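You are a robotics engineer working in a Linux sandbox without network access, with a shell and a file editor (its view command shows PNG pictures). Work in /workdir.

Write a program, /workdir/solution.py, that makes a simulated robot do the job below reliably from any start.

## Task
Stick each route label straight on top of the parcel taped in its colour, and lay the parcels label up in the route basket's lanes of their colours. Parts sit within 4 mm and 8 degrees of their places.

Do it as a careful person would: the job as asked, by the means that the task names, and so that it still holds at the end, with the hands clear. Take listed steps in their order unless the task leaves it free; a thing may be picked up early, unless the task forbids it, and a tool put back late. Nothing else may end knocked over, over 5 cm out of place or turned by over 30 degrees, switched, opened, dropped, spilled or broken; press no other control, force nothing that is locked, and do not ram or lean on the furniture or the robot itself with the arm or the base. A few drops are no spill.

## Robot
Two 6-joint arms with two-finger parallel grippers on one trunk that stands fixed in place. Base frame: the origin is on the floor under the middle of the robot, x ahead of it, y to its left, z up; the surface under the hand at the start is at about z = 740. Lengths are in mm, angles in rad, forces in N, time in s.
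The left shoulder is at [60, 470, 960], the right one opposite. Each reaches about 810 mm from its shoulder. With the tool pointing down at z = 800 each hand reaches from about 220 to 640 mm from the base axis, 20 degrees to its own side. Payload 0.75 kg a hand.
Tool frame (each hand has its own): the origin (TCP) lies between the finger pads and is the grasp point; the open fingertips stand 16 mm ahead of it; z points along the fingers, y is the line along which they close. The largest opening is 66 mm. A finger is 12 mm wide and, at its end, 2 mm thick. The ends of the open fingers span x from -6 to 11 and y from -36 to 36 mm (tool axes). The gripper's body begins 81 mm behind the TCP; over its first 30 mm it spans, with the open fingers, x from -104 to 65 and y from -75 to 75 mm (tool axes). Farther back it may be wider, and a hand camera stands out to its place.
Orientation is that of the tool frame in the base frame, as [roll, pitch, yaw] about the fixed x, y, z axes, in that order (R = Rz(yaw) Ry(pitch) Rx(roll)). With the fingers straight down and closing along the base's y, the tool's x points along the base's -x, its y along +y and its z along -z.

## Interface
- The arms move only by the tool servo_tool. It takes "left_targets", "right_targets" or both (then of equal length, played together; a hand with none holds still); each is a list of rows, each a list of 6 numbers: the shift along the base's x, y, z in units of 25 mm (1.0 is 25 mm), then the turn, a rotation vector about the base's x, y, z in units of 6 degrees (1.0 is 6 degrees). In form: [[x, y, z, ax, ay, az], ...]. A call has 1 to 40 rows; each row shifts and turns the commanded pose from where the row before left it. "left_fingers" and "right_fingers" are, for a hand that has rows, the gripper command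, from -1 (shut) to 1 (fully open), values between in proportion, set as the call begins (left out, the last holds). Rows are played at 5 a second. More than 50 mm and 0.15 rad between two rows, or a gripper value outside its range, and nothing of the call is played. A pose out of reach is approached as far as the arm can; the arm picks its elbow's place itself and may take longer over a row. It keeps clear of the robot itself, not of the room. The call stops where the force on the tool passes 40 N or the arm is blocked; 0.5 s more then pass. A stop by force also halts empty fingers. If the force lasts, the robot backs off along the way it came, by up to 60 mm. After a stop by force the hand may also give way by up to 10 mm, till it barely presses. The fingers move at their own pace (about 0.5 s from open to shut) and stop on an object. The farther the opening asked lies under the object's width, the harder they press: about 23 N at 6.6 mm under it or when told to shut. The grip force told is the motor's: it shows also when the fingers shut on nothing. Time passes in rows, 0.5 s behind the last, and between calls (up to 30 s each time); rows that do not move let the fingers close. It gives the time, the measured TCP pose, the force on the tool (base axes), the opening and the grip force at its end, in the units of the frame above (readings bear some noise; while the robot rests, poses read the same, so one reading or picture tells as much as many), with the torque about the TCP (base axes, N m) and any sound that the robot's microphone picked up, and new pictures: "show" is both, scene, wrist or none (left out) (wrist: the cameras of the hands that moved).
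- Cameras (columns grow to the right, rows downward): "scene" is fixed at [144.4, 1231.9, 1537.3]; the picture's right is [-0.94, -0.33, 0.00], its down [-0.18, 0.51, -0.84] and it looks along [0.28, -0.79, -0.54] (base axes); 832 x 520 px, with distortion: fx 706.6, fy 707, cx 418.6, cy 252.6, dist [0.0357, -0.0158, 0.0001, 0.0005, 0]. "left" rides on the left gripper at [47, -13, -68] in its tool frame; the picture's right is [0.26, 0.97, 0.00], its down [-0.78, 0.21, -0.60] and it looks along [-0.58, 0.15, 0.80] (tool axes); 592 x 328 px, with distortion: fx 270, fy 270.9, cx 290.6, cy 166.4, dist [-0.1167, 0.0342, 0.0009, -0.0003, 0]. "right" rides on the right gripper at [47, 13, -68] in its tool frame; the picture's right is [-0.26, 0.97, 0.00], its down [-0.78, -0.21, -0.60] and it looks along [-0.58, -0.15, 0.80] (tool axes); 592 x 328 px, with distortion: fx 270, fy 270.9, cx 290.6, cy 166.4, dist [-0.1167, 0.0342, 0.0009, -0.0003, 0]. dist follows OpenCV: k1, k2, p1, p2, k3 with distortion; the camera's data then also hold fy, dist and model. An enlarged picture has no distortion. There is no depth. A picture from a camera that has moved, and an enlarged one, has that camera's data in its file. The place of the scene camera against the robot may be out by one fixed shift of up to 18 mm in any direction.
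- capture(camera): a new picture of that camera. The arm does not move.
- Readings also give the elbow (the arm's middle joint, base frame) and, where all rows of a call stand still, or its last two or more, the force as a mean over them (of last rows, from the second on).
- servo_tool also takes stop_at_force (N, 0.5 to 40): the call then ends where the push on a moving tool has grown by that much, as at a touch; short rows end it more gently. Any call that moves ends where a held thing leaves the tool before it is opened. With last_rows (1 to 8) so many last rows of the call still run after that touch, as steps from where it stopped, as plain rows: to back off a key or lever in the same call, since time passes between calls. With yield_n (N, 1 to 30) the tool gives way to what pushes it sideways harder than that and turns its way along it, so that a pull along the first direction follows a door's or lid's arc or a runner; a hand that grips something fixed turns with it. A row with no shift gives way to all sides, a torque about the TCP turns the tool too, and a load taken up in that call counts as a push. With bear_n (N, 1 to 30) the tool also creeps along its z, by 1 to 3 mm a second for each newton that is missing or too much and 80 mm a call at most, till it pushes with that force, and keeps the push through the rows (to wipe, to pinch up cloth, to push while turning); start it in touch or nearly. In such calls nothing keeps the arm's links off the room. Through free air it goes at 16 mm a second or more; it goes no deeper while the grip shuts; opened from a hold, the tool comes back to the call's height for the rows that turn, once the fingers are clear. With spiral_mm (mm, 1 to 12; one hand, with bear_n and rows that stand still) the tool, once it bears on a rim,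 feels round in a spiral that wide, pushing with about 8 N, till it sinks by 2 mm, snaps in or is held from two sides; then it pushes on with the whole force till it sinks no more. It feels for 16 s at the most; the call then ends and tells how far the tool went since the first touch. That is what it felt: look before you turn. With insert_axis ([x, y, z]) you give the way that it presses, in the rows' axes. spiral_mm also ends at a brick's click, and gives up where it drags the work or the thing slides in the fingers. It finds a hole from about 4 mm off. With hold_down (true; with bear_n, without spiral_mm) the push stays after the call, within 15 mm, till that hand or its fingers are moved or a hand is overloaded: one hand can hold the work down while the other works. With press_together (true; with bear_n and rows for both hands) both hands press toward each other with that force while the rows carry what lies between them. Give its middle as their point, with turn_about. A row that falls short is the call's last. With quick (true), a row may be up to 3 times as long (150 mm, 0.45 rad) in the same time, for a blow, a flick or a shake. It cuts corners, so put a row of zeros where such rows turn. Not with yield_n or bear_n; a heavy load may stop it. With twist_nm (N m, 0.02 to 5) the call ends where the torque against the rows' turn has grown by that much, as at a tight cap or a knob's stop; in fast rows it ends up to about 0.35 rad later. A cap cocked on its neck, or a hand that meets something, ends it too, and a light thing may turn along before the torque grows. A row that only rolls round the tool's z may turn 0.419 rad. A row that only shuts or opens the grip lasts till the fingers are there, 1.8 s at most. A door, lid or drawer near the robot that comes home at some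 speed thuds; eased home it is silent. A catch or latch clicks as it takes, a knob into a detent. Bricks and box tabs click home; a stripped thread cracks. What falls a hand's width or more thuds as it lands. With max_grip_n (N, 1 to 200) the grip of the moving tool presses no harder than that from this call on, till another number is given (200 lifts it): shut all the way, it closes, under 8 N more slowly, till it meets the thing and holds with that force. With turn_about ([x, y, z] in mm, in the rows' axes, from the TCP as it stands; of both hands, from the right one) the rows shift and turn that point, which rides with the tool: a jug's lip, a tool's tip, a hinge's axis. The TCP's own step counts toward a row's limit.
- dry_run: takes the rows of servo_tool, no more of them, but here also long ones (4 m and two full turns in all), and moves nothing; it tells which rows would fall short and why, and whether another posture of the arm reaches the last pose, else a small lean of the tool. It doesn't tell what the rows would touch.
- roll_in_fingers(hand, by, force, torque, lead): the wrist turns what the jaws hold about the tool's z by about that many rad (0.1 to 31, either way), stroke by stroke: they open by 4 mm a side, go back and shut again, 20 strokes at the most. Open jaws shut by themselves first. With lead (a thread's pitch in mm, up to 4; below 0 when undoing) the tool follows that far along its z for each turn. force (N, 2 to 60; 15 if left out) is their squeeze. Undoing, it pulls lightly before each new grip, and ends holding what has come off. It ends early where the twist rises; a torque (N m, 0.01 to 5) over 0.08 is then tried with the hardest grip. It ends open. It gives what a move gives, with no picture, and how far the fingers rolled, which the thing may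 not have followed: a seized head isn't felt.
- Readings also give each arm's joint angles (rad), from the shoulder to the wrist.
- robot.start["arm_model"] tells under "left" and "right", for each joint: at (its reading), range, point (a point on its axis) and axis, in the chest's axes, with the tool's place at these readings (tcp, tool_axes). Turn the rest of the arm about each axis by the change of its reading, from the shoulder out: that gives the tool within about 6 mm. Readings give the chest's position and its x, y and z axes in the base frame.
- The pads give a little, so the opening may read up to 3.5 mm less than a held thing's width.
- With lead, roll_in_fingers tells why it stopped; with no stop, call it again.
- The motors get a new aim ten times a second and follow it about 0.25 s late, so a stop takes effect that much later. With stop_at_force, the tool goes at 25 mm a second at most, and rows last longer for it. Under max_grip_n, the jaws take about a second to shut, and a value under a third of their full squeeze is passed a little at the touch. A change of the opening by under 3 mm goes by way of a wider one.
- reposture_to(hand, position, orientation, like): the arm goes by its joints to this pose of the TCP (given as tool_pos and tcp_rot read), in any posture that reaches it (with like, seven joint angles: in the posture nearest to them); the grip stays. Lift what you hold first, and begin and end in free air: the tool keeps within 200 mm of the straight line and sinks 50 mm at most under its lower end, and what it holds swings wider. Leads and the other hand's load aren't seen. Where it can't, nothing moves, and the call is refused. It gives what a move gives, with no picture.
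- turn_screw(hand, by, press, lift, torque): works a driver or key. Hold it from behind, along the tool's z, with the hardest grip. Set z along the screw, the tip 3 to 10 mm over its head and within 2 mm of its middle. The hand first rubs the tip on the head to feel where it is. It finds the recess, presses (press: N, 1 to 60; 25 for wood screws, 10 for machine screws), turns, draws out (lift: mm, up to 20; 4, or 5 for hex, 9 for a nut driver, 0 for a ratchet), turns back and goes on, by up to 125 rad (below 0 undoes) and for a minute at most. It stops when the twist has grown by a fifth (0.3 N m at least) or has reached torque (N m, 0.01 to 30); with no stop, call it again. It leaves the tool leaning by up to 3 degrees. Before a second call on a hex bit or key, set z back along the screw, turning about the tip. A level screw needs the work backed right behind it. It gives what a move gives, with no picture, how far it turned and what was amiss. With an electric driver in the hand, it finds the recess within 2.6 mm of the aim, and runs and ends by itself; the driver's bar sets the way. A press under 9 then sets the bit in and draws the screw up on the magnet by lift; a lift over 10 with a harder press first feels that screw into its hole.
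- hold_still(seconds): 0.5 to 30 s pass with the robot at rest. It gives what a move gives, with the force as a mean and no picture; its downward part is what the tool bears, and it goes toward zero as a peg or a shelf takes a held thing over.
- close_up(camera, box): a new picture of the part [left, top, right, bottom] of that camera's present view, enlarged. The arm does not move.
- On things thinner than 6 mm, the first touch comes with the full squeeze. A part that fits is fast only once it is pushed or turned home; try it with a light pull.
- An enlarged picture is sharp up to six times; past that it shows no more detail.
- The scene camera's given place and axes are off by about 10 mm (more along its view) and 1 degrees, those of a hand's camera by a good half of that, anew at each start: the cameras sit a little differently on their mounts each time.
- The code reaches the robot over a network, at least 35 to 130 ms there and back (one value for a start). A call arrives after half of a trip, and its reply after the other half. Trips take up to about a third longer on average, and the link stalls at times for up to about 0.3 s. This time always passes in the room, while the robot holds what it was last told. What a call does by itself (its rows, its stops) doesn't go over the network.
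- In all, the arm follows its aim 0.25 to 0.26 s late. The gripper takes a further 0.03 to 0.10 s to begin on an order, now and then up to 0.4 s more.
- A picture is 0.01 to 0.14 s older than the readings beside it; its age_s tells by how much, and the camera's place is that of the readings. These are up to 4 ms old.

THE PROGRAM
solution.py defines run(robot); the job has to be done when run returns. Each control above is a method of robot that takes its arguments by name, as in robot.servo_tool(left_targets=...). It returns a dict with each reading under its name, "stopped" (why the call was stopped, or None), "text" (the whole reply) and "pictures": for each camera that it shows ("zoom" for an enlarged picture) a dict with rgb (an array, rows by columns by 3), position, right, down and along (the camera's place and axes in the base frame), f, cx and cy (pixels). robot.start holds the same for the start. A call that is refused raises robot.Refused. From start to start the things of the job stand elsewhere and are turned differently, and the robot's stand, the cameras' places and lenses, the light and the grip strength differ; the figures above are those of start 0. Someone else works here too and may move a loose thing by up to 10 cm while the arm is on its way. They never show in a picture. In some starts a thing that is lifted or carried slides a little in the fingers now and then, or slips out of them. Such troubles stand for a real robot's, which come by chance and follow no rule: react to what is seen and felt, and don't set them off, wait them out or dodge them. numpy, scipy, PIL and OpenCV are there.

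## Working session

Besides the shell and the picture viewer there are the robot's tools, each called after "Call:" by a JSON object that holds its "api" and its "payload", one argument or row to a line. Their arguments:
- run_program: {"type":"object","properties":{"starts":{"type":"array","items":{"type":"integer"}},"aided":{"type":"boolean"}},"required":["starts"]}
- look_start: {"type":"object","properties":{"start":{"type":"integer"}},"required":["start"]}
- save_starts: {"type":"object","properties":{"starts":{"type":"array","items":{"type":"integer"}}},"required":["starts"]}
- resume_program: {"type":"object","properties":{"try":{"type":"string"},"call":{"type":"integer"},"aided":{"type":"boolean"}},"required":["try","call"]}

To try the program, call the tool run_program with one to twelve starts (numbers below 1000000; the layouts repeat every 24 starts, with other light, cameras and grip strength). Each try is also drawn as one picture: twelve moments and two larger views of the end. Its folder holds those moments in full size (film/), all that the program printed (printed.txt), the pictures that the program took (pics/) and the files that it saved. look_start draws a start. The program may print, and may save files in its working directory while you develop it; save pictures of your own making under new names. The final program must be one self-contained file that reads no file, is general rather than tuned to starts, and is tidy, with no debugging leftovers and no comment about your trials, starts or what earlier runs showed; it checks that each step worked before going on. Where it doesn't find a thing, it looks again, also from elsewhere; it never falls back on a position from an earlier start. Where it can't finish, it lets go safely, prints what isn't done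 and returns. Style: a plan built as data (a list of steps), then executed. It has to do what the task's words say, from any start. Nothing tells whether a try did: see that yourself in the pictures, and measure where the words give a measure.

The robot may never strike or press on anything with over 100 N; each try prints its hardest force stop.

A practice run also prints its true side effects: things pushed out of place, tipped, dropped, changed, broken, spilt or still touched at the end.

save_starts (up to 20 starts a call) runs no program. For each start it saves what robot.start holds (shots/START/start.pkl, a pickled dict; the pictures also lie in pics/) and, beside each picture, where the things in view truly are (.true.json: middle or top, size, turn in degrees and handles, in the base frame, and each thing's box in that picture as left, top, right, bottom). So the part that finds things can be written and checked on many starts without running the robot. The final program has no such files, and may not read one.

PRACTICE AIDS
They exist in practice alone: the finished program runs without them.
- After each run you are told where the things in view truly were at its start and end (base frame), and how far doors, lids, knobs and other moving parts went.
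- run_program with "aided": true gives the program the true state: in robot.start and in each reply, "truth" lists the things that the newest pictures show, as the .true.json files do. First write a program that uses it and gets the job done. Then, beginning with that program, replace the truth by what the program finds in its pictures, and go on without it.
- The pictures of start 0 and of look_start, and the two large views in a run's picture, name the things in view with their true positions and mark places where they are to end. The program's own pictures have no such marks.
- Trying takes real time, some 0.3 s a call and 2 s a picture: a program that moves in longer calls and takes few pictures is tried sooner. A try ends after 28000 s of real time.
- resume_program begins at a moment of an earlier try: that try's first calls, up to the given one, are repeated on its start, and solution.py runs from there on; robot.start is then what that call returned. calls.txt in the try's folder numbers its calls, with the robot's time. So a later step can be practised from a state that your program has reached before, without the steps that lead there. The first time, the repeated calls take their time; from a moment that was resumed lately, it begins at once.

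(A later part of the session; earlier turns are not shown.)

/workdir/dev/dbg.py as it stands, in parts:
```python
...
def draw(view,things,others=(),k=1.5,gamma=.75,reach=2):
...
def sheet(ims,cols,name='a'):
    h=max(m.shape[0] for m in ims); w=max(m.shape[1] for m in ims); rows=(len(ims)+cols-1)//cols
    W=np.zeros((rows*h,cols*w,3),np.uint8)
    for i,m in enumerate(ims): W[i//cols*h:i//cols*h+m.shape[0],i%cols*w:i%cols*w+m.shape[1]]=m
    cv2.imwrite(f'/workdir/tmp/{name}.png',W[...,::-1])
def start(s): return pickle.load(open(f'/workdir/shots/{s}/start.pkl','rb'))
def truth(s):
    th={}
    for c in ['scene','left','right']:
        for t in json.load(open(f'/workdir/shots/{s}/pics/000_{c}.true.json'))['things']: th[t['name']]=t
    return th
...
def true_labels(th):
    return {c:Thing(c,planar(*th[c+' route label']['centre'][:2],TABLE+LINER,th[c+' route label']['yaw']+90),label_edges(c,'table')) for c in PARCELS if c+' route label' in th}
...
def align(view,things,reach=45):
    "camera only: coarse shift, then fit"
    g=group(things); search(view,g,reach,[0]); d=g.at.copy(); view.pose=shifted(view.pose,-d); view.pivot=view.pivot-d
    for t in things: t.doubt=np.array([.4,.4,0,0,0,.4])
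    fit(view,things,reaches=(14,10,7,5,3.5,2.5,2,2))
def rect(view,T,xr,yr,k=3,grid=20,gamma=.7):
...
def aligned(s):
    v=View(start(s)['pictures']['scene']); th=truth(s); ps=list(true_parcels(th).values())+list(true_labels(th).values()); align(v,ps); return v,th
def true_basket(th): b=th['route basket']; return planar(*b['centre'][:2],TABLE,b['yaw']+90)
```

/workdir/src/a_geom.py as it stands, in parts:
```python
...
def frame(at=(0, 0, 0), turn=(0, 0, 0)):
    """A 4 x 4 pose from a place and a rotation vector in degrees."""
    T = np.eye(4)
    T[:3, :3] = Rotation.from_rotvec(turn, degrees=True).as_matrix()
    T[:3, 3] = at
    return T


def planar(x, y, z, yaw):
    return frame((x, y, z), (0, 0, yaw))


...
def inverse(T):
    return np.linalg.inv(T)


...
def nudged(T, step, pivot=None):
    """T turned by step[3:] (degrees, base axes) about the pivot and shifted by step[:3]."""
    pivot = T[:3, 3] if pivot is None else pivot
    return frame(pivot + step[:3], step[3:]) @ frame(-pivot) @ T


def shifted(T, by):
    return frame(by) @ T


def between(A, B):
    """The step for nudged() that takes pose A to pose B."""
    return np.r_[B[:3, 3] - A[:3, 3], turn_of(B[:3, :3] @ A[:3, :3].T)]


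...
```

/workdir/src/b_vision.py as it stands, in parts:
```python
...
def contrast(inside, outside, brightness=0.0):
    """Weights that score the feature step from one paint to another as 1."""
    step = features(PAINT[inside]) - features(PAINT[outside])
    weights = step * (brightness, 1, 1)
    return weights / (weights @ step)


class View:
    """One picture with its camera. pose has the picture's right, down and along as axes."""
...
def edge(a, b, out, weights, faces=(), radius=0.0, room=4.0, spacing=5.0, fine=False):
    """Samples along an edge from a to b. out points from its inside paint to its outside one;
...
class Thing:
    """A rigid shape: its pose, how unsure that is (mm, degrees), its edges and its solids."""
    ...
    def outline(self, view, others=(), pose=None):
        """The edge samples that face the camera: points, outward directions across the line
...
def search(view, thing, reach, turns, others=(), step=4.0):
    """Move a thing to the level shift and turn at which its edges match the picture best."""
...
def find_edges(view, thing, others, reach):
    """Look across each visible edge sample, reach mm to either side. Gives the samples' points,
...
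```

View /workdir/tmp/a.png

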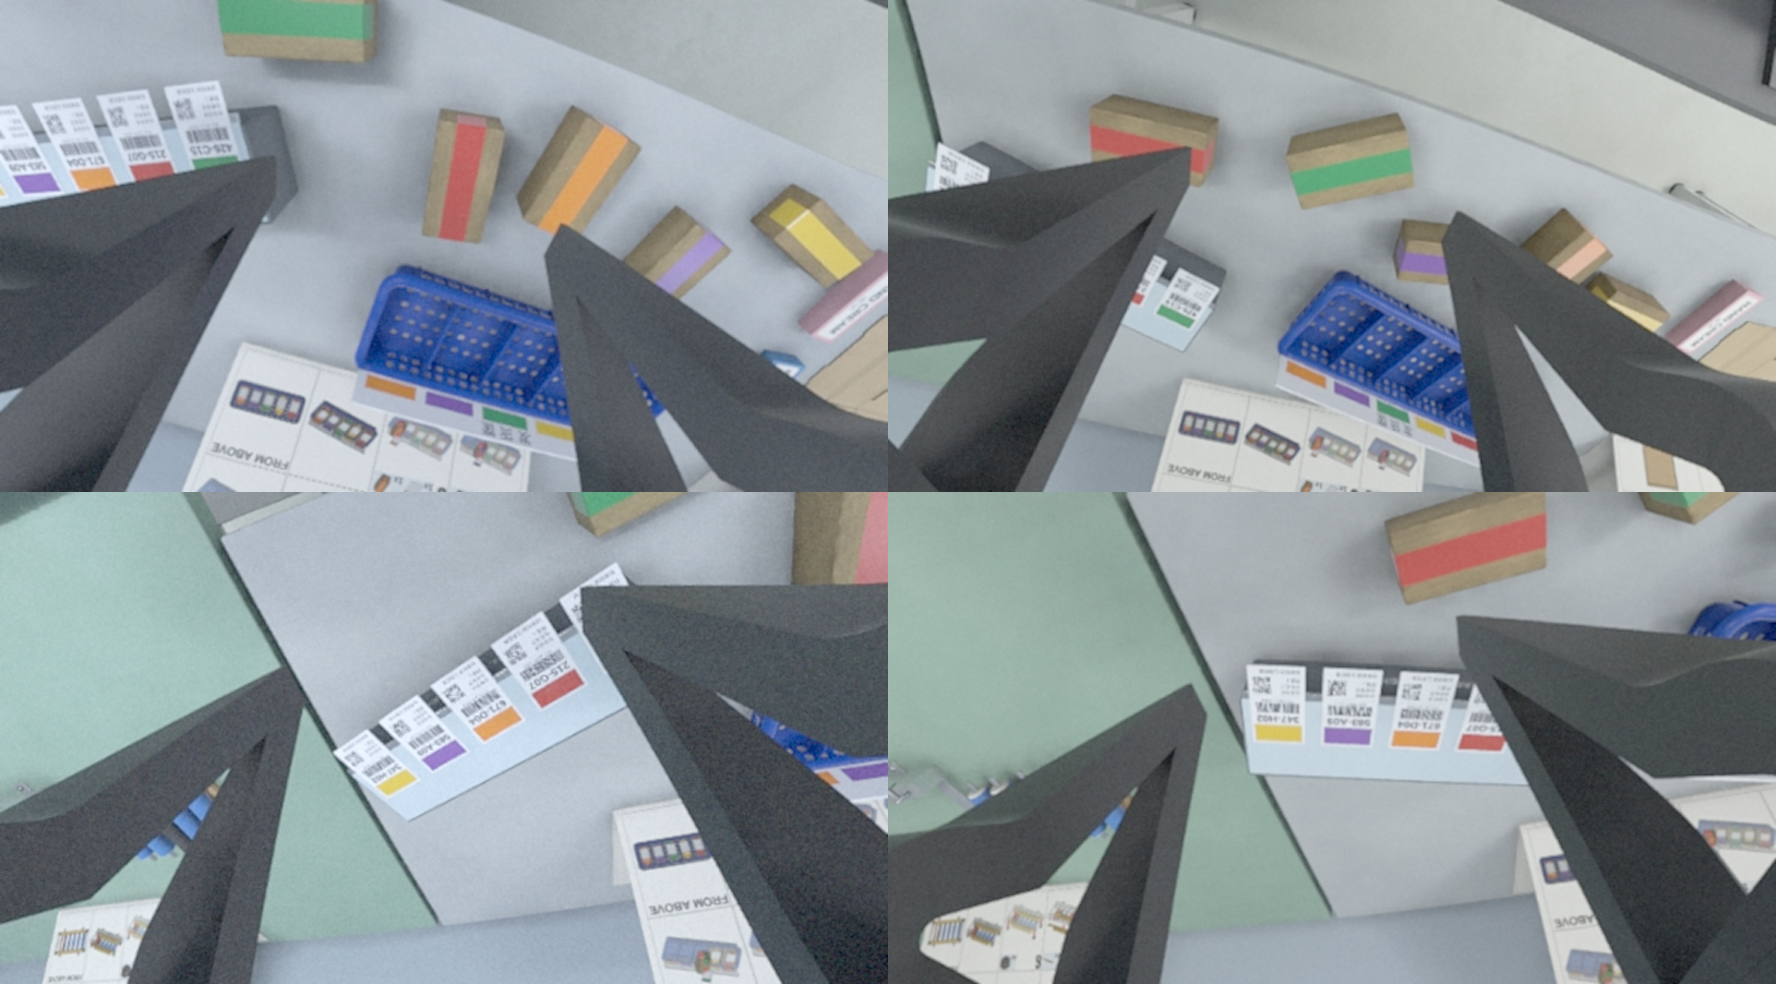

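```bash
cd /workdir/dev; cat >> dbg.py <<'EOF'
def tool_of(st,h):
    T=frame(st[h+'_tool_pos']); T[:3,:3]=Rotation.from_euler('xyz',st[h+'_tcp_rot']).as_matrix(); return T
def refine_model(items,make,par,sig,rounds=(3.5,3,2,2,1.5),quiet=False):
    """items: (view, thing pose, others, extra); make(par, extra)->Thing; joint GN on cameras + params"""
    names=list(par); x0=np.array([par[k] for k in names],float); x=x0.copy(); sg=np.array([sig.get(k,3.) for k in names])
    cum=[np.zeros(6) for _ in items]
    for reach in rounds:
        H=np.diag(1/sg**2); g=-(x-x0)/sg**2; keep=[]; allr=[]
        for (v,pose,others,extra),c in zip(items,cum):
            def mk(x): t=make(dict(zip(names,x)),extra); t.pose=pose; return t
            t=mk(x); P,ac,sc,off=find_edges(v,t,[t,*others],reach); ok=~np.isnan(off); P,ac,sc,off=P[ok],ac[ok],sc[ok],off[ok]
            base=t.outline(v)[0]; idx=np.array([np.argmin(((base-p)**2).sum(1)) for p in P],int); Jm=np.zeros((len(P),len(x)))
            for k in range(len(x)):
                y=x.copy(); y[k]+=1e-4; Q=mk(y).outline(v)[0]
                if len(Q)==len(base): Jm[:,k]=((Q-base)[idx]*ac).sum(1)/1e-4
            for o in others:
                P2,ac2,sc2,off2=find_edges(v,o,[t,*others],reach); ok=~np.isnan(off2)
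                P=np.r_[P,P2[ok]]; ac=np.r_[ac,ac2[ok]]; sc=np.r_[sc,sc2[ok]]; off=np.r_[off,off2[ok]]; Jm=np.r_[Jm,np.zeros((ok.sum(),len(x)))]
            Jc=-np.c_[ac,np.radians(np.cross(P-v.pivot,ac))]; noise=np.hypot(.25,.4/sc)
            w=1/(1+(off/np.maximum(reach*.4,1.5*noise))**2)**2/noise**2/4; allr.append(off)
            Hcc=Jc.T@(Jc*w[:,None])+np.diag(1/v.doubt**2); Hcm=Jc.T@(Jm*w[:,None]); gc=Jc.T@(w*off)-c/v.doubt**2
            H=H+Jm.T@(Jm*w[:,None])-Hcm.T@np.linalg.solve(Hcc,Hcm); g=g+Jm.T@(w*off)-Hcm.T@np.linalg.solve(Hcc,gc); keep.append((Hcc,Hcm,gc))
        d=np.linalg.solve(H,g); x=x+d
        for (v,*_),(Hcc,Hcm,gc),c in zip(items,keep,cum):
            s=np.linalg.solve(Hcc,gc-Hcm@d); c+=s; v.pose=nudged(v.pose,s,v.pivot); v.pivot=v.pivot+s[:3]
        if not quiet: print('reach',reach,'median |r|',np.round(np.median(np.abs(np.concatenate(allr))),3),len(np.concatenate(allr)))
    sd=np.sqrt(np.diag(np.linalg.inv(H))); print(' '.join(f'{k}={a:.2f}±{b:.2f}' for k,a,b in zip(names,x,sd)))
    return dict(zip(names,x))
def mount(h):
    s=SIDE[h]; M=frame((47.3,-13*s,-68)); M[:3,:3]=Rotation.from_matrix(np.array([[.2555*s,-.775,-.578],[.967,.205*s,.1525*s],[0,-.5975,.8015]])).as_matrix(); return M
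EOF
cat > t9.py <<'EOF'
from dbg import *
def fingers(p,w):
    E=[]; W=contrast('dark','table',1.0)*[1,0,0]
    for s in (1,-1):
        a=np.array([p['x1'],s*(w/2+p['t']),16]); da=np.array([p['ax'],s*p['ay'],-1])
        c=np.array([p['x0'],s*w/2,16]); dc=np.array([p['cx'],s*p['cy'],-1])
        E+=[edge(a+1.5*da,a+28*da,(1,s,0),W,spacing=1.5,room=3),edge(c+1.5*dc,c+28*dc,(-1,-s,0),W,spacing=1.5,room=3),
            edge(c+[1,0,0],(p['x1']-1.5,s*w/2,16),(0,-s,0.1),W,spacing=.8,room=3)]
    return Thing('f',np.eye(4),E,doubt=np.zeros(6))
par=dict(x1=6,x0=-4,t=2,ax=.35,ay=.45,cx=-.3,cy=.07)
items=[];info=[]
for s in range(24):
    st=start(s)
    for h in SIDE:
        v=View(st['pictures'][h]); v.pose=np.eye(4); best=(-9,None)
        for dz in (-9,-6,-3,0,3,6,9):
            t=fingers(par,st[h+'_width']); t.pose=shifted(inverse(mount(h)),(0,0,dz)); sc=search(v,t,13,[0],step=1.5)
            if sc>best[0]: best=(sc,t.pose)
        v.pose=inverse(best[1]); v.pivot=v.pose[:3,3].copy(); v.doubt=np.array([30,30,30,.6,.6,.6])
        items.append((v,np.eye(4),[],st[h+'_width'])); info.append((s,h))
par=refine_model(items,fingers,par,dict(x1=.01,ax=.2,ay=.2,cx=.2,cy=.2),rounds=(4,3,3,2,2,1.5,1,1))
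D=np.array([between(mount(h),it[0].pose) for it,(s,h) in zip(items,info)]); print(D[::2].mean(0),D[1::2].mean(0),D.std(0),np.abs(D).max(0))
sheet([draw(items[i][0],[fingers(par,66)],gamma=.5,reach=1)[60:400,100:800] for i in (10,11,18,19)],2)
EOF
time python3 t9.py
```

```text
reach 4 median |r| 0.723 4253
reach 3 median |r| 0.179 4169
reach 3 median |r| 0.061 4171
reach 2 median |r| 0.049 4043
reach 2 median |r| 0.04 4049
reach 1.5 median |r| 0.037 4000
reach 1 median |r| 0.033 4002
reach 1 median |r| 0.031 4004
x1=6.00±0.01 x0=-3.61±0.24 t=2.48±0.76 ax=0.21±0.01 ay=0.42±0.03 cx=-0.35±0.02 cy=0.09±0.01
[-0.8  1.1 -1.7 -0.   0.  -0. ] [-3.7 -1.2  0.1 -0.  -0.   0. ] [4.4 3.4 5.8 0.2 0.2 0.4] [12.5  7.8 16.   0.7  0.3  1.3]
real	0m7.475s
user	0m7.196s
sys	0m0.426s
```

View /workdir/tmp/a.png

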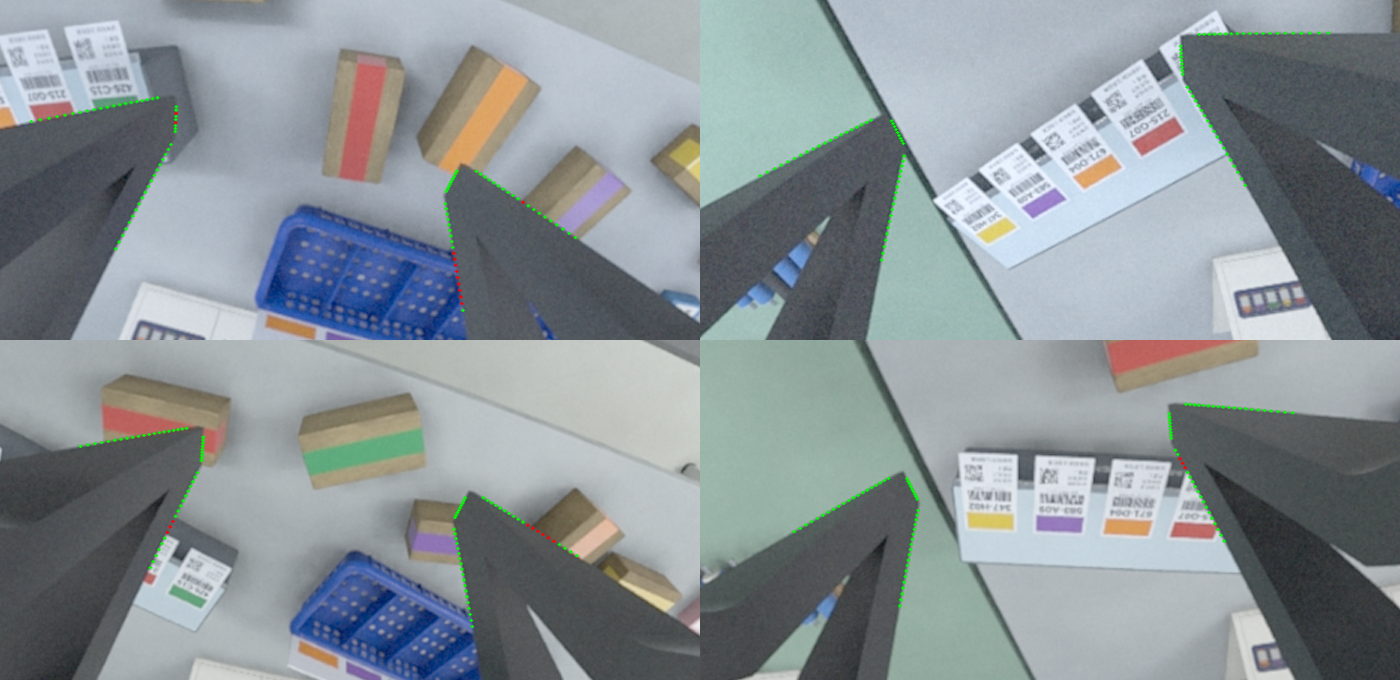

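```bash
cd /workdir/dev; cat > t10.py <<'EOF'
from dbg import *
ims=[]
Y=np.array([[0,1,0,0],[1,0,0,0],[0,0,1,0],[0,0,0,1.]])
log=pickle.load(open('../runs/004_start3/../005_start3/log.pkl','rb')); th=truth(3)
v=View(log[9]['pic']); v.doubt=np.array([10,10,10,3,3,3.]); L=true_labels(th); align(v,list(L.values()),16); print([l.match for l in L.values()])
ims.append(rect(v,L['red'].pose@Y,(-100,110),(-50,100),k=4,grid=10))
v,th=aligned(14); L=true_labels(th); ims.append(rect(v,L['orange'].pose@Y,(-180,180),(-60,110),k=2.4,grid=20))
for s in (1,10):
    v,th=aligned(s); t=th['leaflet']; T=planar(*t['centre'][:2],TABLE,t['yaw']+90)
    ims.append(rect(v,T@frame((-96.5,0,0),(0,-68,0))@Y,(-240,240),(-30,310),k=1.5))
sheet(ims,2)
EOF
time python3 t10.py
```

```text
[0.8235294117647058, 0.7457627118644068, 0.8448275862068966, 0.6470588235294118, 0.7205882352941176]
real	0m1.813s
user	0m2.638s
sys	0m0.152s
```

View /workdir/tmp/a.png

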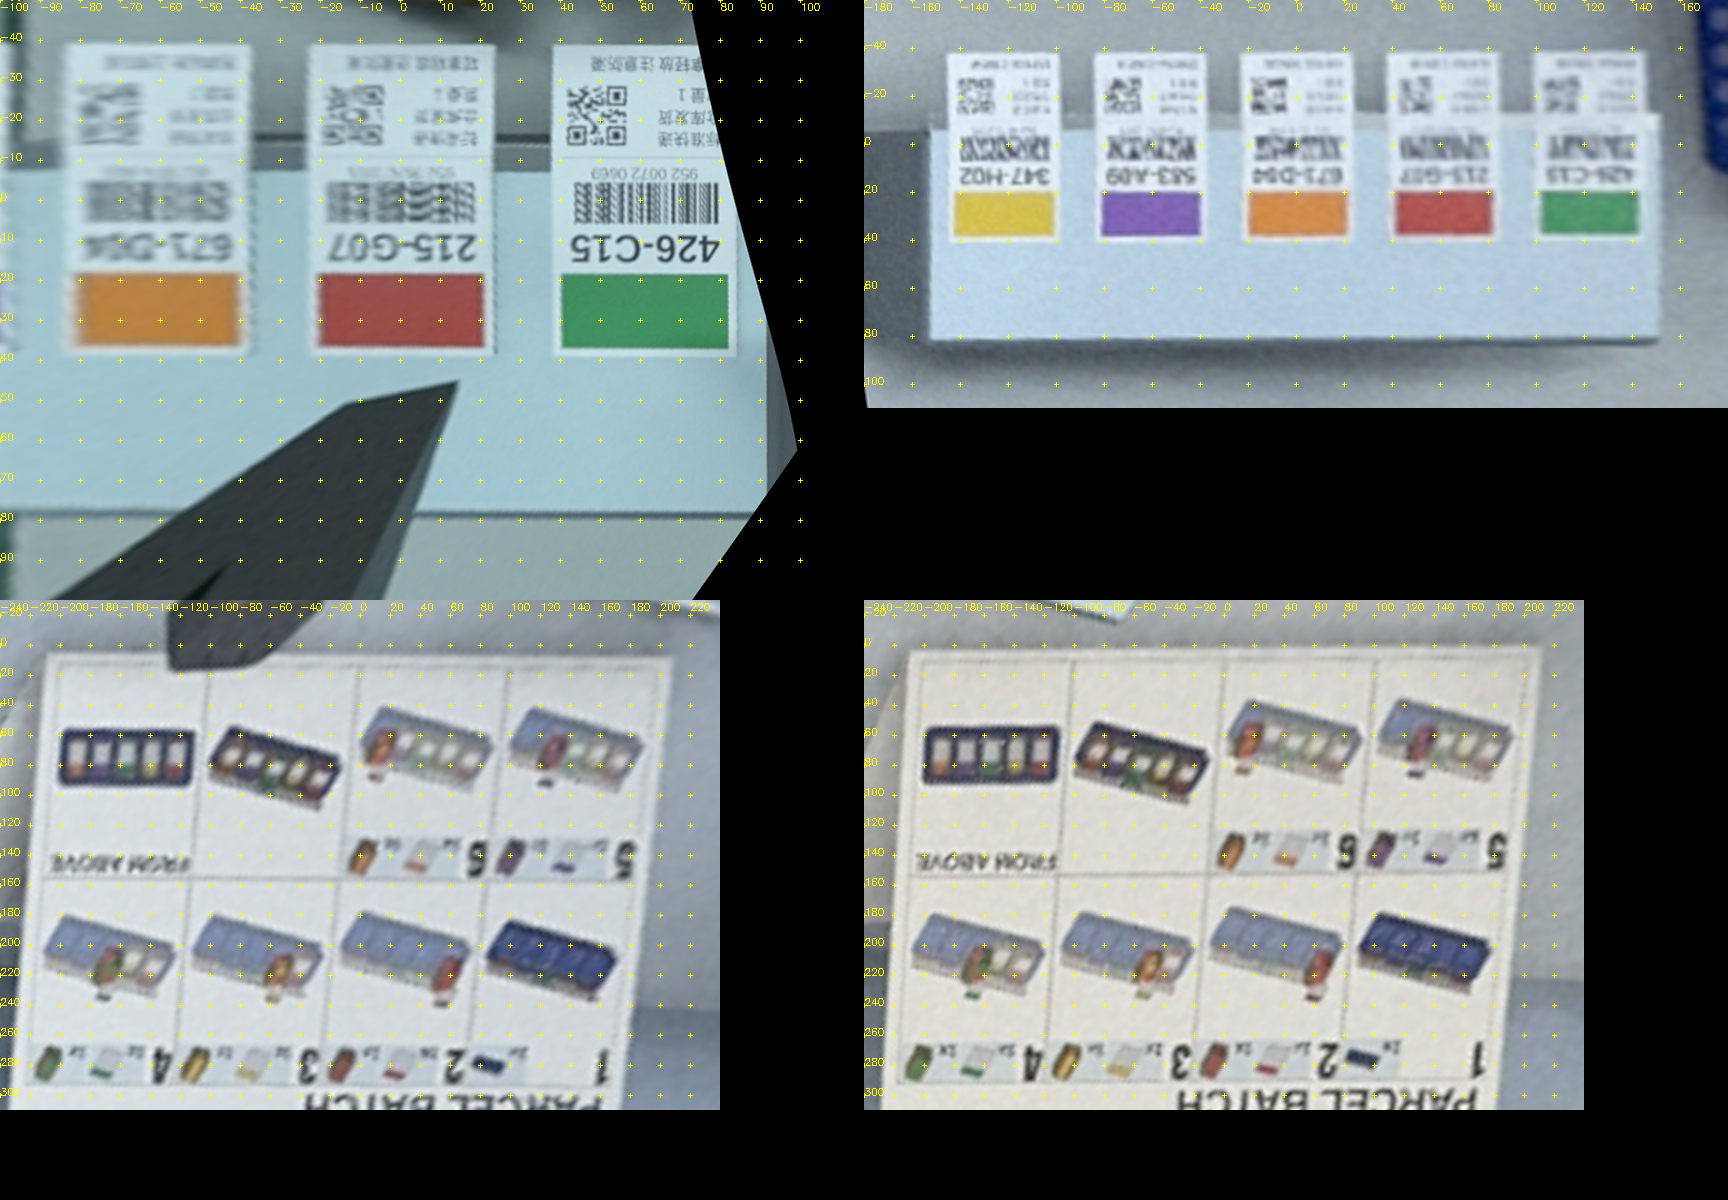

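```bash
cd /workdir && ls && ls src dev runs && cat src/a_geom.py
```

```text
dev
pics
runs
shots
solution.py
src
start0
tmp
dev:
dbg.py
e1.py
e2.py
e3.py
e4.py
e5.py
e6.py
kin.py
lib0.py
m.py
t1.py
t10.py
t2.py
t3.py
t4.py
t5.py
t6.py
t7.py
t8.py
t9.py

runs:
002_start1
004_start3
005_start3
006_start3
007_start3
008_start3
009_start3
010_start3

src:
a_geom.py
b_vision.py
import itertools

import cv2
import numpy as np
from scipy.spatial.transform import Rotation

# ---------------------------------------------------------------- the things of the job (mm)

TABLE = 740.0
PARCELS = {  # length, width, height; listed in the order of the leaflet
    "red": (108, 56, 50), "yellow": (104, 54, 42), "green": (110, 57, 56),
    "purple": (106, 55, 46), "orange": (102, 56, 53)}
TAPE_WIDTH = 24.0
LABEL = (78.0, 46.0)
BAND = (21.0, 36.5, 20.5)   # a label's colour band: from x, to x, half width
LINER = 75.4                # height of the labels on their dispenser
LABEL_PITCH = 61.0
LANE_PITCH = 74.0
RIM, SIGN, FLOOR = 46.0, 94.0, 3.0   # heights of the basket's rim, sign and floor
PAINT = {
    "red": (205, 45, 40), "yellow": (225, 190, 35), "green": (40, 135, 65),
    "purple": (115, 55, 165), "orange": (230, 118, 35), "card": (145, 112, 66),
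    "blue": (22, 38, 140), "white": (225, 228, 232), "liner": (172, 200, 220),
    "dark": (48, 52, 57), "table": (145, 148, 152)}

# ---------------------------------------------------------------- geometry

UP = np.array([0.0, 0.0, 1.0])
SIDE = {"left": 1, "right": -1}
TIP = 16.0   # from the TCP to the fingertips


def unit(v):
    v = np.asarray(v, float)
    return v / np.maximum(np.linalg.norm(v, axis=-1, keepdims=True), 1e-9)


def frame(at=(0, 0, 0), turn=(0, 0, 0)):
    """A 4 x 4 pose from a place and a rotation vector in degrees."""
    T = np.eye(4)
    T[:3, :3] = Rotation.from_rotvec(turn, degrees=True).as_matrix()
    T[:3, 3] = at
    return T


def planar(x, y, z, yaw):
    return frame((x, y, z), (0, 0, yaw))


def apply(T, points):
    return np.asarray(points, float) @ T[:3, :3].T + T[:3, 3]


def inverse(T):
    return np.linalg.inv(T)


def yaw_of(T):
    return np.degrees(np.arctan2(T[1, 0], T[0, 0]))


def wrap(angle, period=360.0):
    return (angle + period / 2) % period - period / 2


def turn_of(R):
    return Rotation.from_matrix(R[:3, :3]).as_rotvec(degrees=True)


def nudged(T, step, pivot=None):
    """T turned by step[3:] (degrees, base axes) about the pivot and shifted by step[:3]."""
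    pivot = T[:3, 3] if pivot is None else pivot
    return frame(pivot + step[:3], step[3:]) @ frame(-pivot) @ T


def shifted(T, by):
    return frame(by) @ T


def between(A, B):
    """The step for nudged() that takes pose A to pose B."""
    return np.r_[B[:3, 3] - A[:3, 3], turn_of(B[:3, :3] @ A[:3, :3].T)]


def pointing(at, heading, lean=0.0):
    """The tool with its fingers down, tipped by lean toward heading, closing across it."""
    return planar(*at, heading) @ frame(turn=(0, -lean, 0)) @ frame(turn=(0, 180, 0))


def joints_for(hand, T, branch):
    """The joint angles for a tool pose and how far they stay from their limits (rad).
    branch is the sign of the wrist's bend."""
    side = -SIDE[hand]
    wrist = T[:3, 3] - 200 * T[:3, 2] - (60, 470 * SIDE[hand], 960)
    upper, fore, offset = np.hypot(59.5, 300), 300.0, np.arctan2(59.5, 300)
    bend = (wrist @ wrist - upper ** 2 - fore ** 2) / (2 * upper * fore)
    if abs(bend) >= 1:
        return None, 1 - abs(bend) - 0.2
    bend, waist = np.arccos(bend), np.arctan2(wrist[1], wrist[0])
    shoulder = (np.arctan2(np.hypot(*wrist[:2]), wrist[2]) - offset
                - np.arctan2(fore * np.sin(bend), upper + fore * np.cos(bend)))
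    M = Rotation.from_euler("ZY", (waist, shoulder + bend + offset)).as_matrix().T @ T[:3, :3]
    roll = np.arctan2(branch * M[1, 2], branch * M[0, 2])
    pitch = branch * np.arccos(np.clip(M[2, 2], -1, 1))
    spin = np.arctan2(branch * M[2, 1], -branch * M[2, 0])
    q = np.array([side * waist, shoulder, 0, bend + offset, side * roll, pitch, side * spin])
    return q, min(1.22 - shoulder, bend - 0.2, 3.1 - q[3], 3.05 - abs(roll), 3.05 - abs(spin),
                  2.19 - pitch, pitch + 1.83)


def box(x, y, z):
    """A solid from three (low, high) pairs."""
    return np.array([x, y, z], float).T
```

```bash
cd /workdir && cat src/b_vision.py
```

```text
# ---------------------------------------------------------------- pictures

def features(rgb):
    """Log brightness and two log colour ratios: their steps ignore gain and colour cast."""
    r, g, b = np.moveaxis(np.log(np.asarray(rgb, np.float32) + 12), -1, 0)
    return np.stack([(r + g + b) / 3, r - g, (r + g) / 2 - b], -1)


def contrast(inside, outside, brightness=0.0):
    """Weights that score the feature step from one paint to another as 1."""
    step = features(PAINT[inside]) - features(PAINT[outside])
    weights = step * (brightness, 1, 1)
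    return weights / (weights @ step)


class View:
    """One picture with its camera. pose has the picture's right, down and along as axes."""

    def __init__(self, picture):
        self.rgb = picture["rgb"]
        self.size = np.array(self.rgb.shape[1::-1])
        self.image = cv2.GaussianBlur(features(self.rgb), (0, 0), 0.8)
        self.focal = np.array([picture["f"], picture.get("fy", picture["f"])])
        self.centre = np.array([picture["cx"], picture["cy"]])
        self.dist = np.asarray(picture.get("dist", np.zeros(5)), float)
        self.pose = frame(picture["position"])
        axes = np.column_stack([picture[k] for k in ("right", "down", "along")])
        self.pose[:3, :3] = Rotation.from_matrix(axes).as_matrix()
        self.pivot = self.pose[:3, 3].copy()
        self.doubt = np.array([12, 12, 12, 1, 1, 1], float)
        self.hidden = np.zeros(self.rgb.shape[:2], np.uint8)

    def project(self, points):
        """Pixels and depths of points."""
        c = (points - self.pose[:3, 3]) @ self.pose[:3, :3]
        depth = np.maximum(c[..., 2], 1.0)
        x, y = c[..., 0] / depth, c[..., 1] / depth
        if self.dist.any():
            k1, k2, p1, p2 = self.dist[:4]
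            r2 = np.minimum(x * x + y * y, 4.0)
            gain = 1 + k1 * r2 + k2 * r2 * r2
            x, y = (x * gain + 2 * p1 * x * y + p2 * (r2 + 2 * x * x),
                    y * gain + 2 * p2 * x * y + p1 * (r2 + 2 * y * y))
        return np.stack([x, y], -1) * self.focal + self.centre, depth

    def onto_level(self, pixels, z):
        """Where the rays through pixels meet the level z."""
        flat = (np.asarray(pixels, float) - self.centre) / self.focal
        flat = cv2.undistortPoints(flat.reshape(-1, 1, 2), np.eye(3), self.dist).reshape(-1, 2)
        rays = np.c_[flat, np.ones(len(flat))] @ self.pose[:3, :3].T
        eye = self.pose[:3, 3]
        return eye + rays * ((z - eye[2]) / np.minimum(rays[:, 2:], -1e-3))

    def shows(self, pixels):
        inside = ((pixels > 3) & (pixels < self.size - 4)).all(-1)
        at = np.clip(pixels, 0, self.size - 1).astype(int)
        return inside & (self.hidden[at[..., 1], at[..., 0]] == 0)

    def sample(self, pixels):
        """Features at an (n, m, 2) array of pixels."""
        return cv2.remap(self.image, pixels.astype(np.float32), None, cv2.INTER_LINEAR,
                         borderMode=cv2.BORDER_REPLICATE)

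    def hide(self, points, margin=3):
        """Mark the outline of a convex body as hidden."""
        pixels, _ = self.project(points)
        hull = cv2.convexHull(np.clip(pixels, -4000, 4000).astype(np.int32))
        cv2.fillConvexPoly(self.hidden, hull, 1)
        cv2.polylines(self.hidden, [hull], True, 1, 2 * margin + 1)

    def blobs(self, paint):
        """The pixels of each patch of a paint, the largest first."""
        light, chroma = self.image[..., 0], self.image[..., 1:]
        grey = (np.linalg.norm(chroma, axis=-1) < 0.3) & (light > np.median(light))
        chroma = chroma - (np.median(chroma[grey], axis=0) if grey.any() else 0)
        wanted = features(PAINT[paint])[1:]
        along, full = chroma @ unit(wanted), np.linalg.norm(wanted)
        least = 0.62 if paint in ("yellow", "orange") else 0.4
        mask = (along > least * full) & (along > 0.965 * np.linalg.norm(chroma, axis=-1))
        mask = cv2.morphologyEx((mask & (self.hidden == 0)).astype(np.uint8), cv2.MORPH_OPEN,
                                np.ones((2, 2), np.uint8))
        count, marks, stats, _ = cv2.connectedComponentsWithStats(mask)
        order = sorted(range(1, count), key=lambda i: -stats[i, cv2.CC_STAT_AREA])
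        return [np.argwhere(marks == i)[:, ::-1] for i in order[:12] if stats[i, cv2.CC_STAT_AREA] >= 12]


# ---------------------------------------------------------------- shapes as coloured edges

def edge(a, b, out, weights, faces=(), radius=0.0, room=4.0, spacing=5.0, fine=False):
    """Samples along an edge from a to b. out points from its inside paint to its outside one;
    room is how wide both paints are at least. With one face normal the edge shows while that
    face does; with two it is an outline, rounded by radius, and shows while just one of them
    does. Fine edges repeat too closely to be sought from afar."""
    a, b = np.asarray(a, float), np.asarray(b, float)
    count = max(1, round(np.linalg.norm(b - a) / spacing))
    normals = list(faces) + [(0, 0, 0)] * (2 - len(faces))
    row = np.r_[unit(b - a), unit(out), weights, normals[0], normals[1], radius, room, fine]
    return np.c_[a + np.outer((np.arange(count) + 0.5) / count, b - a), np.tile(row, (count, 1))]


def patch(middle, half_u, half_v, weights, trim=0.85, **options):
    """The four edges of a painted rectangle that faces along half_u x half_v."""
    middle, u, v = (np.asarray(p, float) for p in (middle, half_u, half_v))
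    return [edge(middle + a - trim * b, middle + a + trim * b, a, weights,
                 [unit(np.cross(u, v))], **options) for a, b in ((u, v), (-u, v), (v, u), (-v, u))]


class Thing:
    """A rigid shape: its pose, how unsure that is (mm, degrees), its edges and its solids."""

    def __init__(self, name, pose, edges, solids=(), doubt=(30, 30, 0, 0, 0, 10)):
        self.name, self.pose, self.solids = name, pose, list(solids)
        self.edges = np.vstack(edges)
        self.doubt = np.array(doubt, float)
        self.match, self.found = 0.0, 0

    @property
    def at(self):
        return self.pose[:3, 3]

    def hides(self, eye, points):
        """Which of the points lie behind this thing, seen from the eye."""
        back = inverse(self.pose)
        eye, rays = apply(back, eye), (points - eye) @ back[:3, :3].T
        rays = np.where(np.abs(rays) < 1e-6, 1e-6, rays)
        hidden = np.zeros(len(points), bool)
        for solid in self.solids:
            cuts = (solid[:, None] - eye) / rays
            enter, leave = cuts.min(0).max(-1), cuts.max(0).min(-1)
            hidden |= (enter < leave) & (leave > 0) & ((1 - enter) * np.linalg.norm(rays, axis=-1) > 11)
        return hidden

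    def outline(self, view, others=(), pose=None):
        """The edge samples that face the camera: points, outward directions across the line
        of sight, weights, room and fineness."""
        pose = self.pose if pose is None else pose
        eye, e = apply(inverse(pose), view.pose[:3, 3]), self.edges
        sight = unit(eye - e[:, :3])
        first, second = (sight * e[:, 12:15]).sum(1), (sight * e[:, 15:18]).sum(1)
        seen = np.where(e[:, 15:18].any(1), first * second < 0,
                        (first > 0.2) | ~e[:, 12:15].any(1))
        across = np.cross(e[:, 3:6], sight)
        seen &= np.linalg.norm(across, axis=1) > 0.3
        across = unit(across) * np.sign((across * e[:, 6:9]).sum(1))[:, None]
        points = apply(pose, e[:, :3] + across * e[:, 18:19])
        for other in others:
            seen &= ~other.hides(view.pose[:3, 3], points)
        slant = np.where(e[:, 18] > 0, 1.0, np.abs((across * e[:, 6:9]).sum(1)))
        return (points[seen], across[seen] @ pose[:3, :3].T, e[seen, 9:12], (e[:, 19] * slant)[seen],
                e[seen, 20] > 0)


def label_edges(colour, under):
    """A label in its own frame: x runs from the tab toward the colour band."""
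    start, end, half = BAND
    return (patch(((start + end) / 2, 0, 0), ((end - start) / 2, 0, 0), (0, half, 0),
                  contrast(colour, "white", 0.3), room=2.5, spacing=4)
            + (patch((0, 0, 0), (LABEL[0] / 2, 0, 0), (0, LABEL[1] / 2, 0),
                     contrast("white", under, 1.0), trim=0.9, room=2.0, fine=True) if under else []))


def moved(edges, T):
    e = np.vstack(edges).copy()
    e[:, :3] = apply(T, e[:, :3])
    for k in (3, 6, 12, 15):
        e[:, k:k + 3] = e[:, k:k + 3] @ T[:3, :3].T
    return e


def parcel_edges(colour, covered=False):
    """A parcel about the middle of its top, x along its tape; covered leaves out the tape that
    a label hides."""
    length, width, height = PARCELS[colour]
    radius, tape = 2.0, TAPE_WIDTH / 2
    half, middle = np.array([length, width, height]) / 2 - radius, np.array([0, 0, -height / 2])
    card, axes, edges = contrast("card", "table"), np.eye(3), []
    for along, (i, j) in ((0, (1, 2)), (1, (0, 2)), (2, (0, 1))):
        for si, sj in itertools.product((1, -1), repeat=2):
            faces = (si * axes[i], sj * axes[j])
            line = middle + half * (faces[0] + faces[1])
            reach = half[along] - 2
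            spans = [(-reach, -tape - 2), (tape + 2, reach)] if along == 1 and sj > 0 else [(-reach, reach)]
            edges += [edge(line + a * axes[along], line + b * axes[along], faces[0] + faces[1], card,
                           faces, radius, room=5) for a, b in spans]
    weights = contrast(colour, "card", 1.0 if colour in ("yellow", "orange") else 0.0)
    for sx, sy in itertools.product((1, -1), repeat=2):
        x, y = sx * length / 2, sy * tape
        edges.append(edge((sx * 43 if covered else 0, y, 0), (x - 2 * sx, y, 0), (0, sy, 0), weights,
                          [UP], room=8))
        edges.append(edge((x, y, -3), (x, y, -0.55 * height), (0, sy, 0), weights, [(sx, 0, 0)], room=8))
    return edges


def make_parcel(colour, pose):
    length, width, height = PARCELS[colour]
    return Thing(colour + " parcel", pose, parcel_edges(colour),
                 [box((-length / 2, length / 2), (-width / 2, width / 2), (-height, 0))])


# ---------------------------------------------------------------- fitting shapes to a picture

def search(view, thing, reach, turns, others=(), step=4.0):
    """Move a thing to the level shift and turn at which its edges match the picture best."""
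    grid = np.arange(-round(reach / step), round(reach / step) + 1) * step
    shifts = np.array([(x, y, 0) for x in grid for y in grid if np.hypot(x, y) <= reach + 1])
    best, best_pose = -np.inf, thing.pose
    for turn in turns:
        pose = nudged(thing.pose, np.array([0, 0, 0, 0, 0, turn]))
        points, across, weights, _, fine = thing.outline(view, [*others], pose)
        pick = np.flatnonzero(~fine)
        pick = pick[::len(pick) // 160 + 1]
        if not len(pick):
            continue
        inner, outer = (view.project(shifts[:, None] + points[pick] + k * 0.8 * step * across[pick])[0]
                        for k in (-1, 1))
        scores = ((view.sample(inner) - view.sample(outer)) * weights[pick]).sum(-1)
        total = (np.clip(scores, -0.5, 0.8) * (view.shows(inner) & view.shows(outer))).mean(1)
        if total.max() > best:
            best, best_pose = total.max(), shifted(pose, shifts[total.argmax()])
    thing.pose = best_pose
    return best


def find_edges(view, thing, others, reach):
    """Look across each visible edge sample, reach mm to either side. Gives the samples' points,
    their normals and scales (pixels a mm) in the picture, and the offsets found (mm or nan)."""
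    points, across, weights, room, fine = thing.outline(view, others)
    pixels, depth = view.project(points)
    normals = view.project(points + across)[0] - pixels
    keep = view.shows(pixels) & (depth > 20) & ~(fine & (reach > 3.5))
    points, across, weights, room, pixels, normals = (
        a[keep] for a in (points, across, weights, room, pixels, normals))
    scale = np.linalg.norm(normals, axis=1)
    if not len(points):
        return points, across, scale, scale
    span = np.maximum(reach * scale, 2.5)
    ticks = np.linspace(-1, 1, 41)
    line = pixels[:, None] + unit(normals)[:, None] * np.outer(span, ticks)[..., None]
    gap = unit(normals) * np.clip(np.minimum(0.5 * room * scale, 0.2 * span), 1.3, None)[:, None]
    inner, outer = line - gap[:, None], line + gap[:, None]
    score = ((view.sample(inner) - view.sample(outer)) * weights[:, None]).sum(-1)
    score *= view.shows(inner) & view.shows(outer)
    peak = (np.clip(score, 0, None) * np.exp(-0.7 * ticks ** 2)).argmax(1)
    rows = np.arange(len(peak))
    strength = score[rows, peak]
    near = np.abs(ticks - ticks[peak, None]) * span[:, None] <= 2 * np.linalg.norm(gap, axis=1)[:, None]
    mass = np.clip(score - 0.6 * strength[:, None], 0, None) * near
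    offset = (mass * ticks).sum(1) / np.maximum(mass.sum(1), 1e-9) * span / scale
    return points, across, scale, np.where((strength > 0.22) & (np.abs(ticks[peak]) < 1), offset, np.nan)


def fit(view, things, others=(), reaches=(7, 5, 3.5, 2.5, 2, 2)):
    """Adjust the camera and the things together, each within its doubt, so that the things'
    edges lie on those of the picture. Each thing gets the share and count of edges matched."""
    bodies = [view, *things]
    doubts = np.concatenate([body.doubt for body in bodies])
    free, total = doubts > 0, np.zeros(len(doubts))
    for reach in reaches:
        rows, offsets, noises = [np.zeros((0, len(doubts)))], [np.zeros(0)], [np.zeros(0)]
        for k, thing in enumerate(things, 1):
            points, across, scale, offset = find_edges(view, thing, [*things, *others], reach)
            noise = np.hypot(0.35, 0.5 / scale)
            thing.found = int((np.abs(offset) < 2.5 * noise).sum())
            thing.match = thing.found / max(len(offset), 1)
            got = ~np.isnan(offset)
            points, across, row = points[got], across[got], np.zeros((got.sum(), len(doubts)))
            for index, sign, pivot in ((0, -1, view.pivot), (k, 1, thing.at)):
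                row[:, 6 * index:6 * index + 6] = sign * np.c_[across, np.radians(np.cross(points - pivot, across))]
            rows.append(row), offsets.append(offset[got]), noises.append(noise[got])
        J, offset, noise = np.vstack(rows)[:, free], np.concatenate(offsets), np.concatenate(noises)
        prior, step = 1 / doubts[free] ** 2, np.zeros(free.sum())
        for tolerance in np.geomspace(reach, 0.25 * reach, 5):
            miss = (offset - J @ step) / np.maximum(tolerance, 1.5 * noise)
            weight = 1 / (1 + miss ** 2) ** 2 / (2.5 * np.maximum(noise, 0.12 * reach)) ** 2
            normal = J.T @ (J * weight[:, None]) + np.diag(prior)
            step = np.linalg.solve(normal, J.T @ (weight * offset) - prior * total[free])
        steps = np.zeros(len(doubts))
        steps[free] = step
        total += steps
        view.pose = nudged(view.pose, steps[:6], view.pivot)
        view.pivot = view.pivot + steps[:3]
        for k, thing in enumerate(things, 1):
            thing.pose = nudged(thing.pose, steps[6 * k:6 * k + 6])
    spread = np.zeros((len(doubts), len(doubts)))
    spread[np.ix_(free, free)] = np.linalg.inv(normal)
    return spread
```

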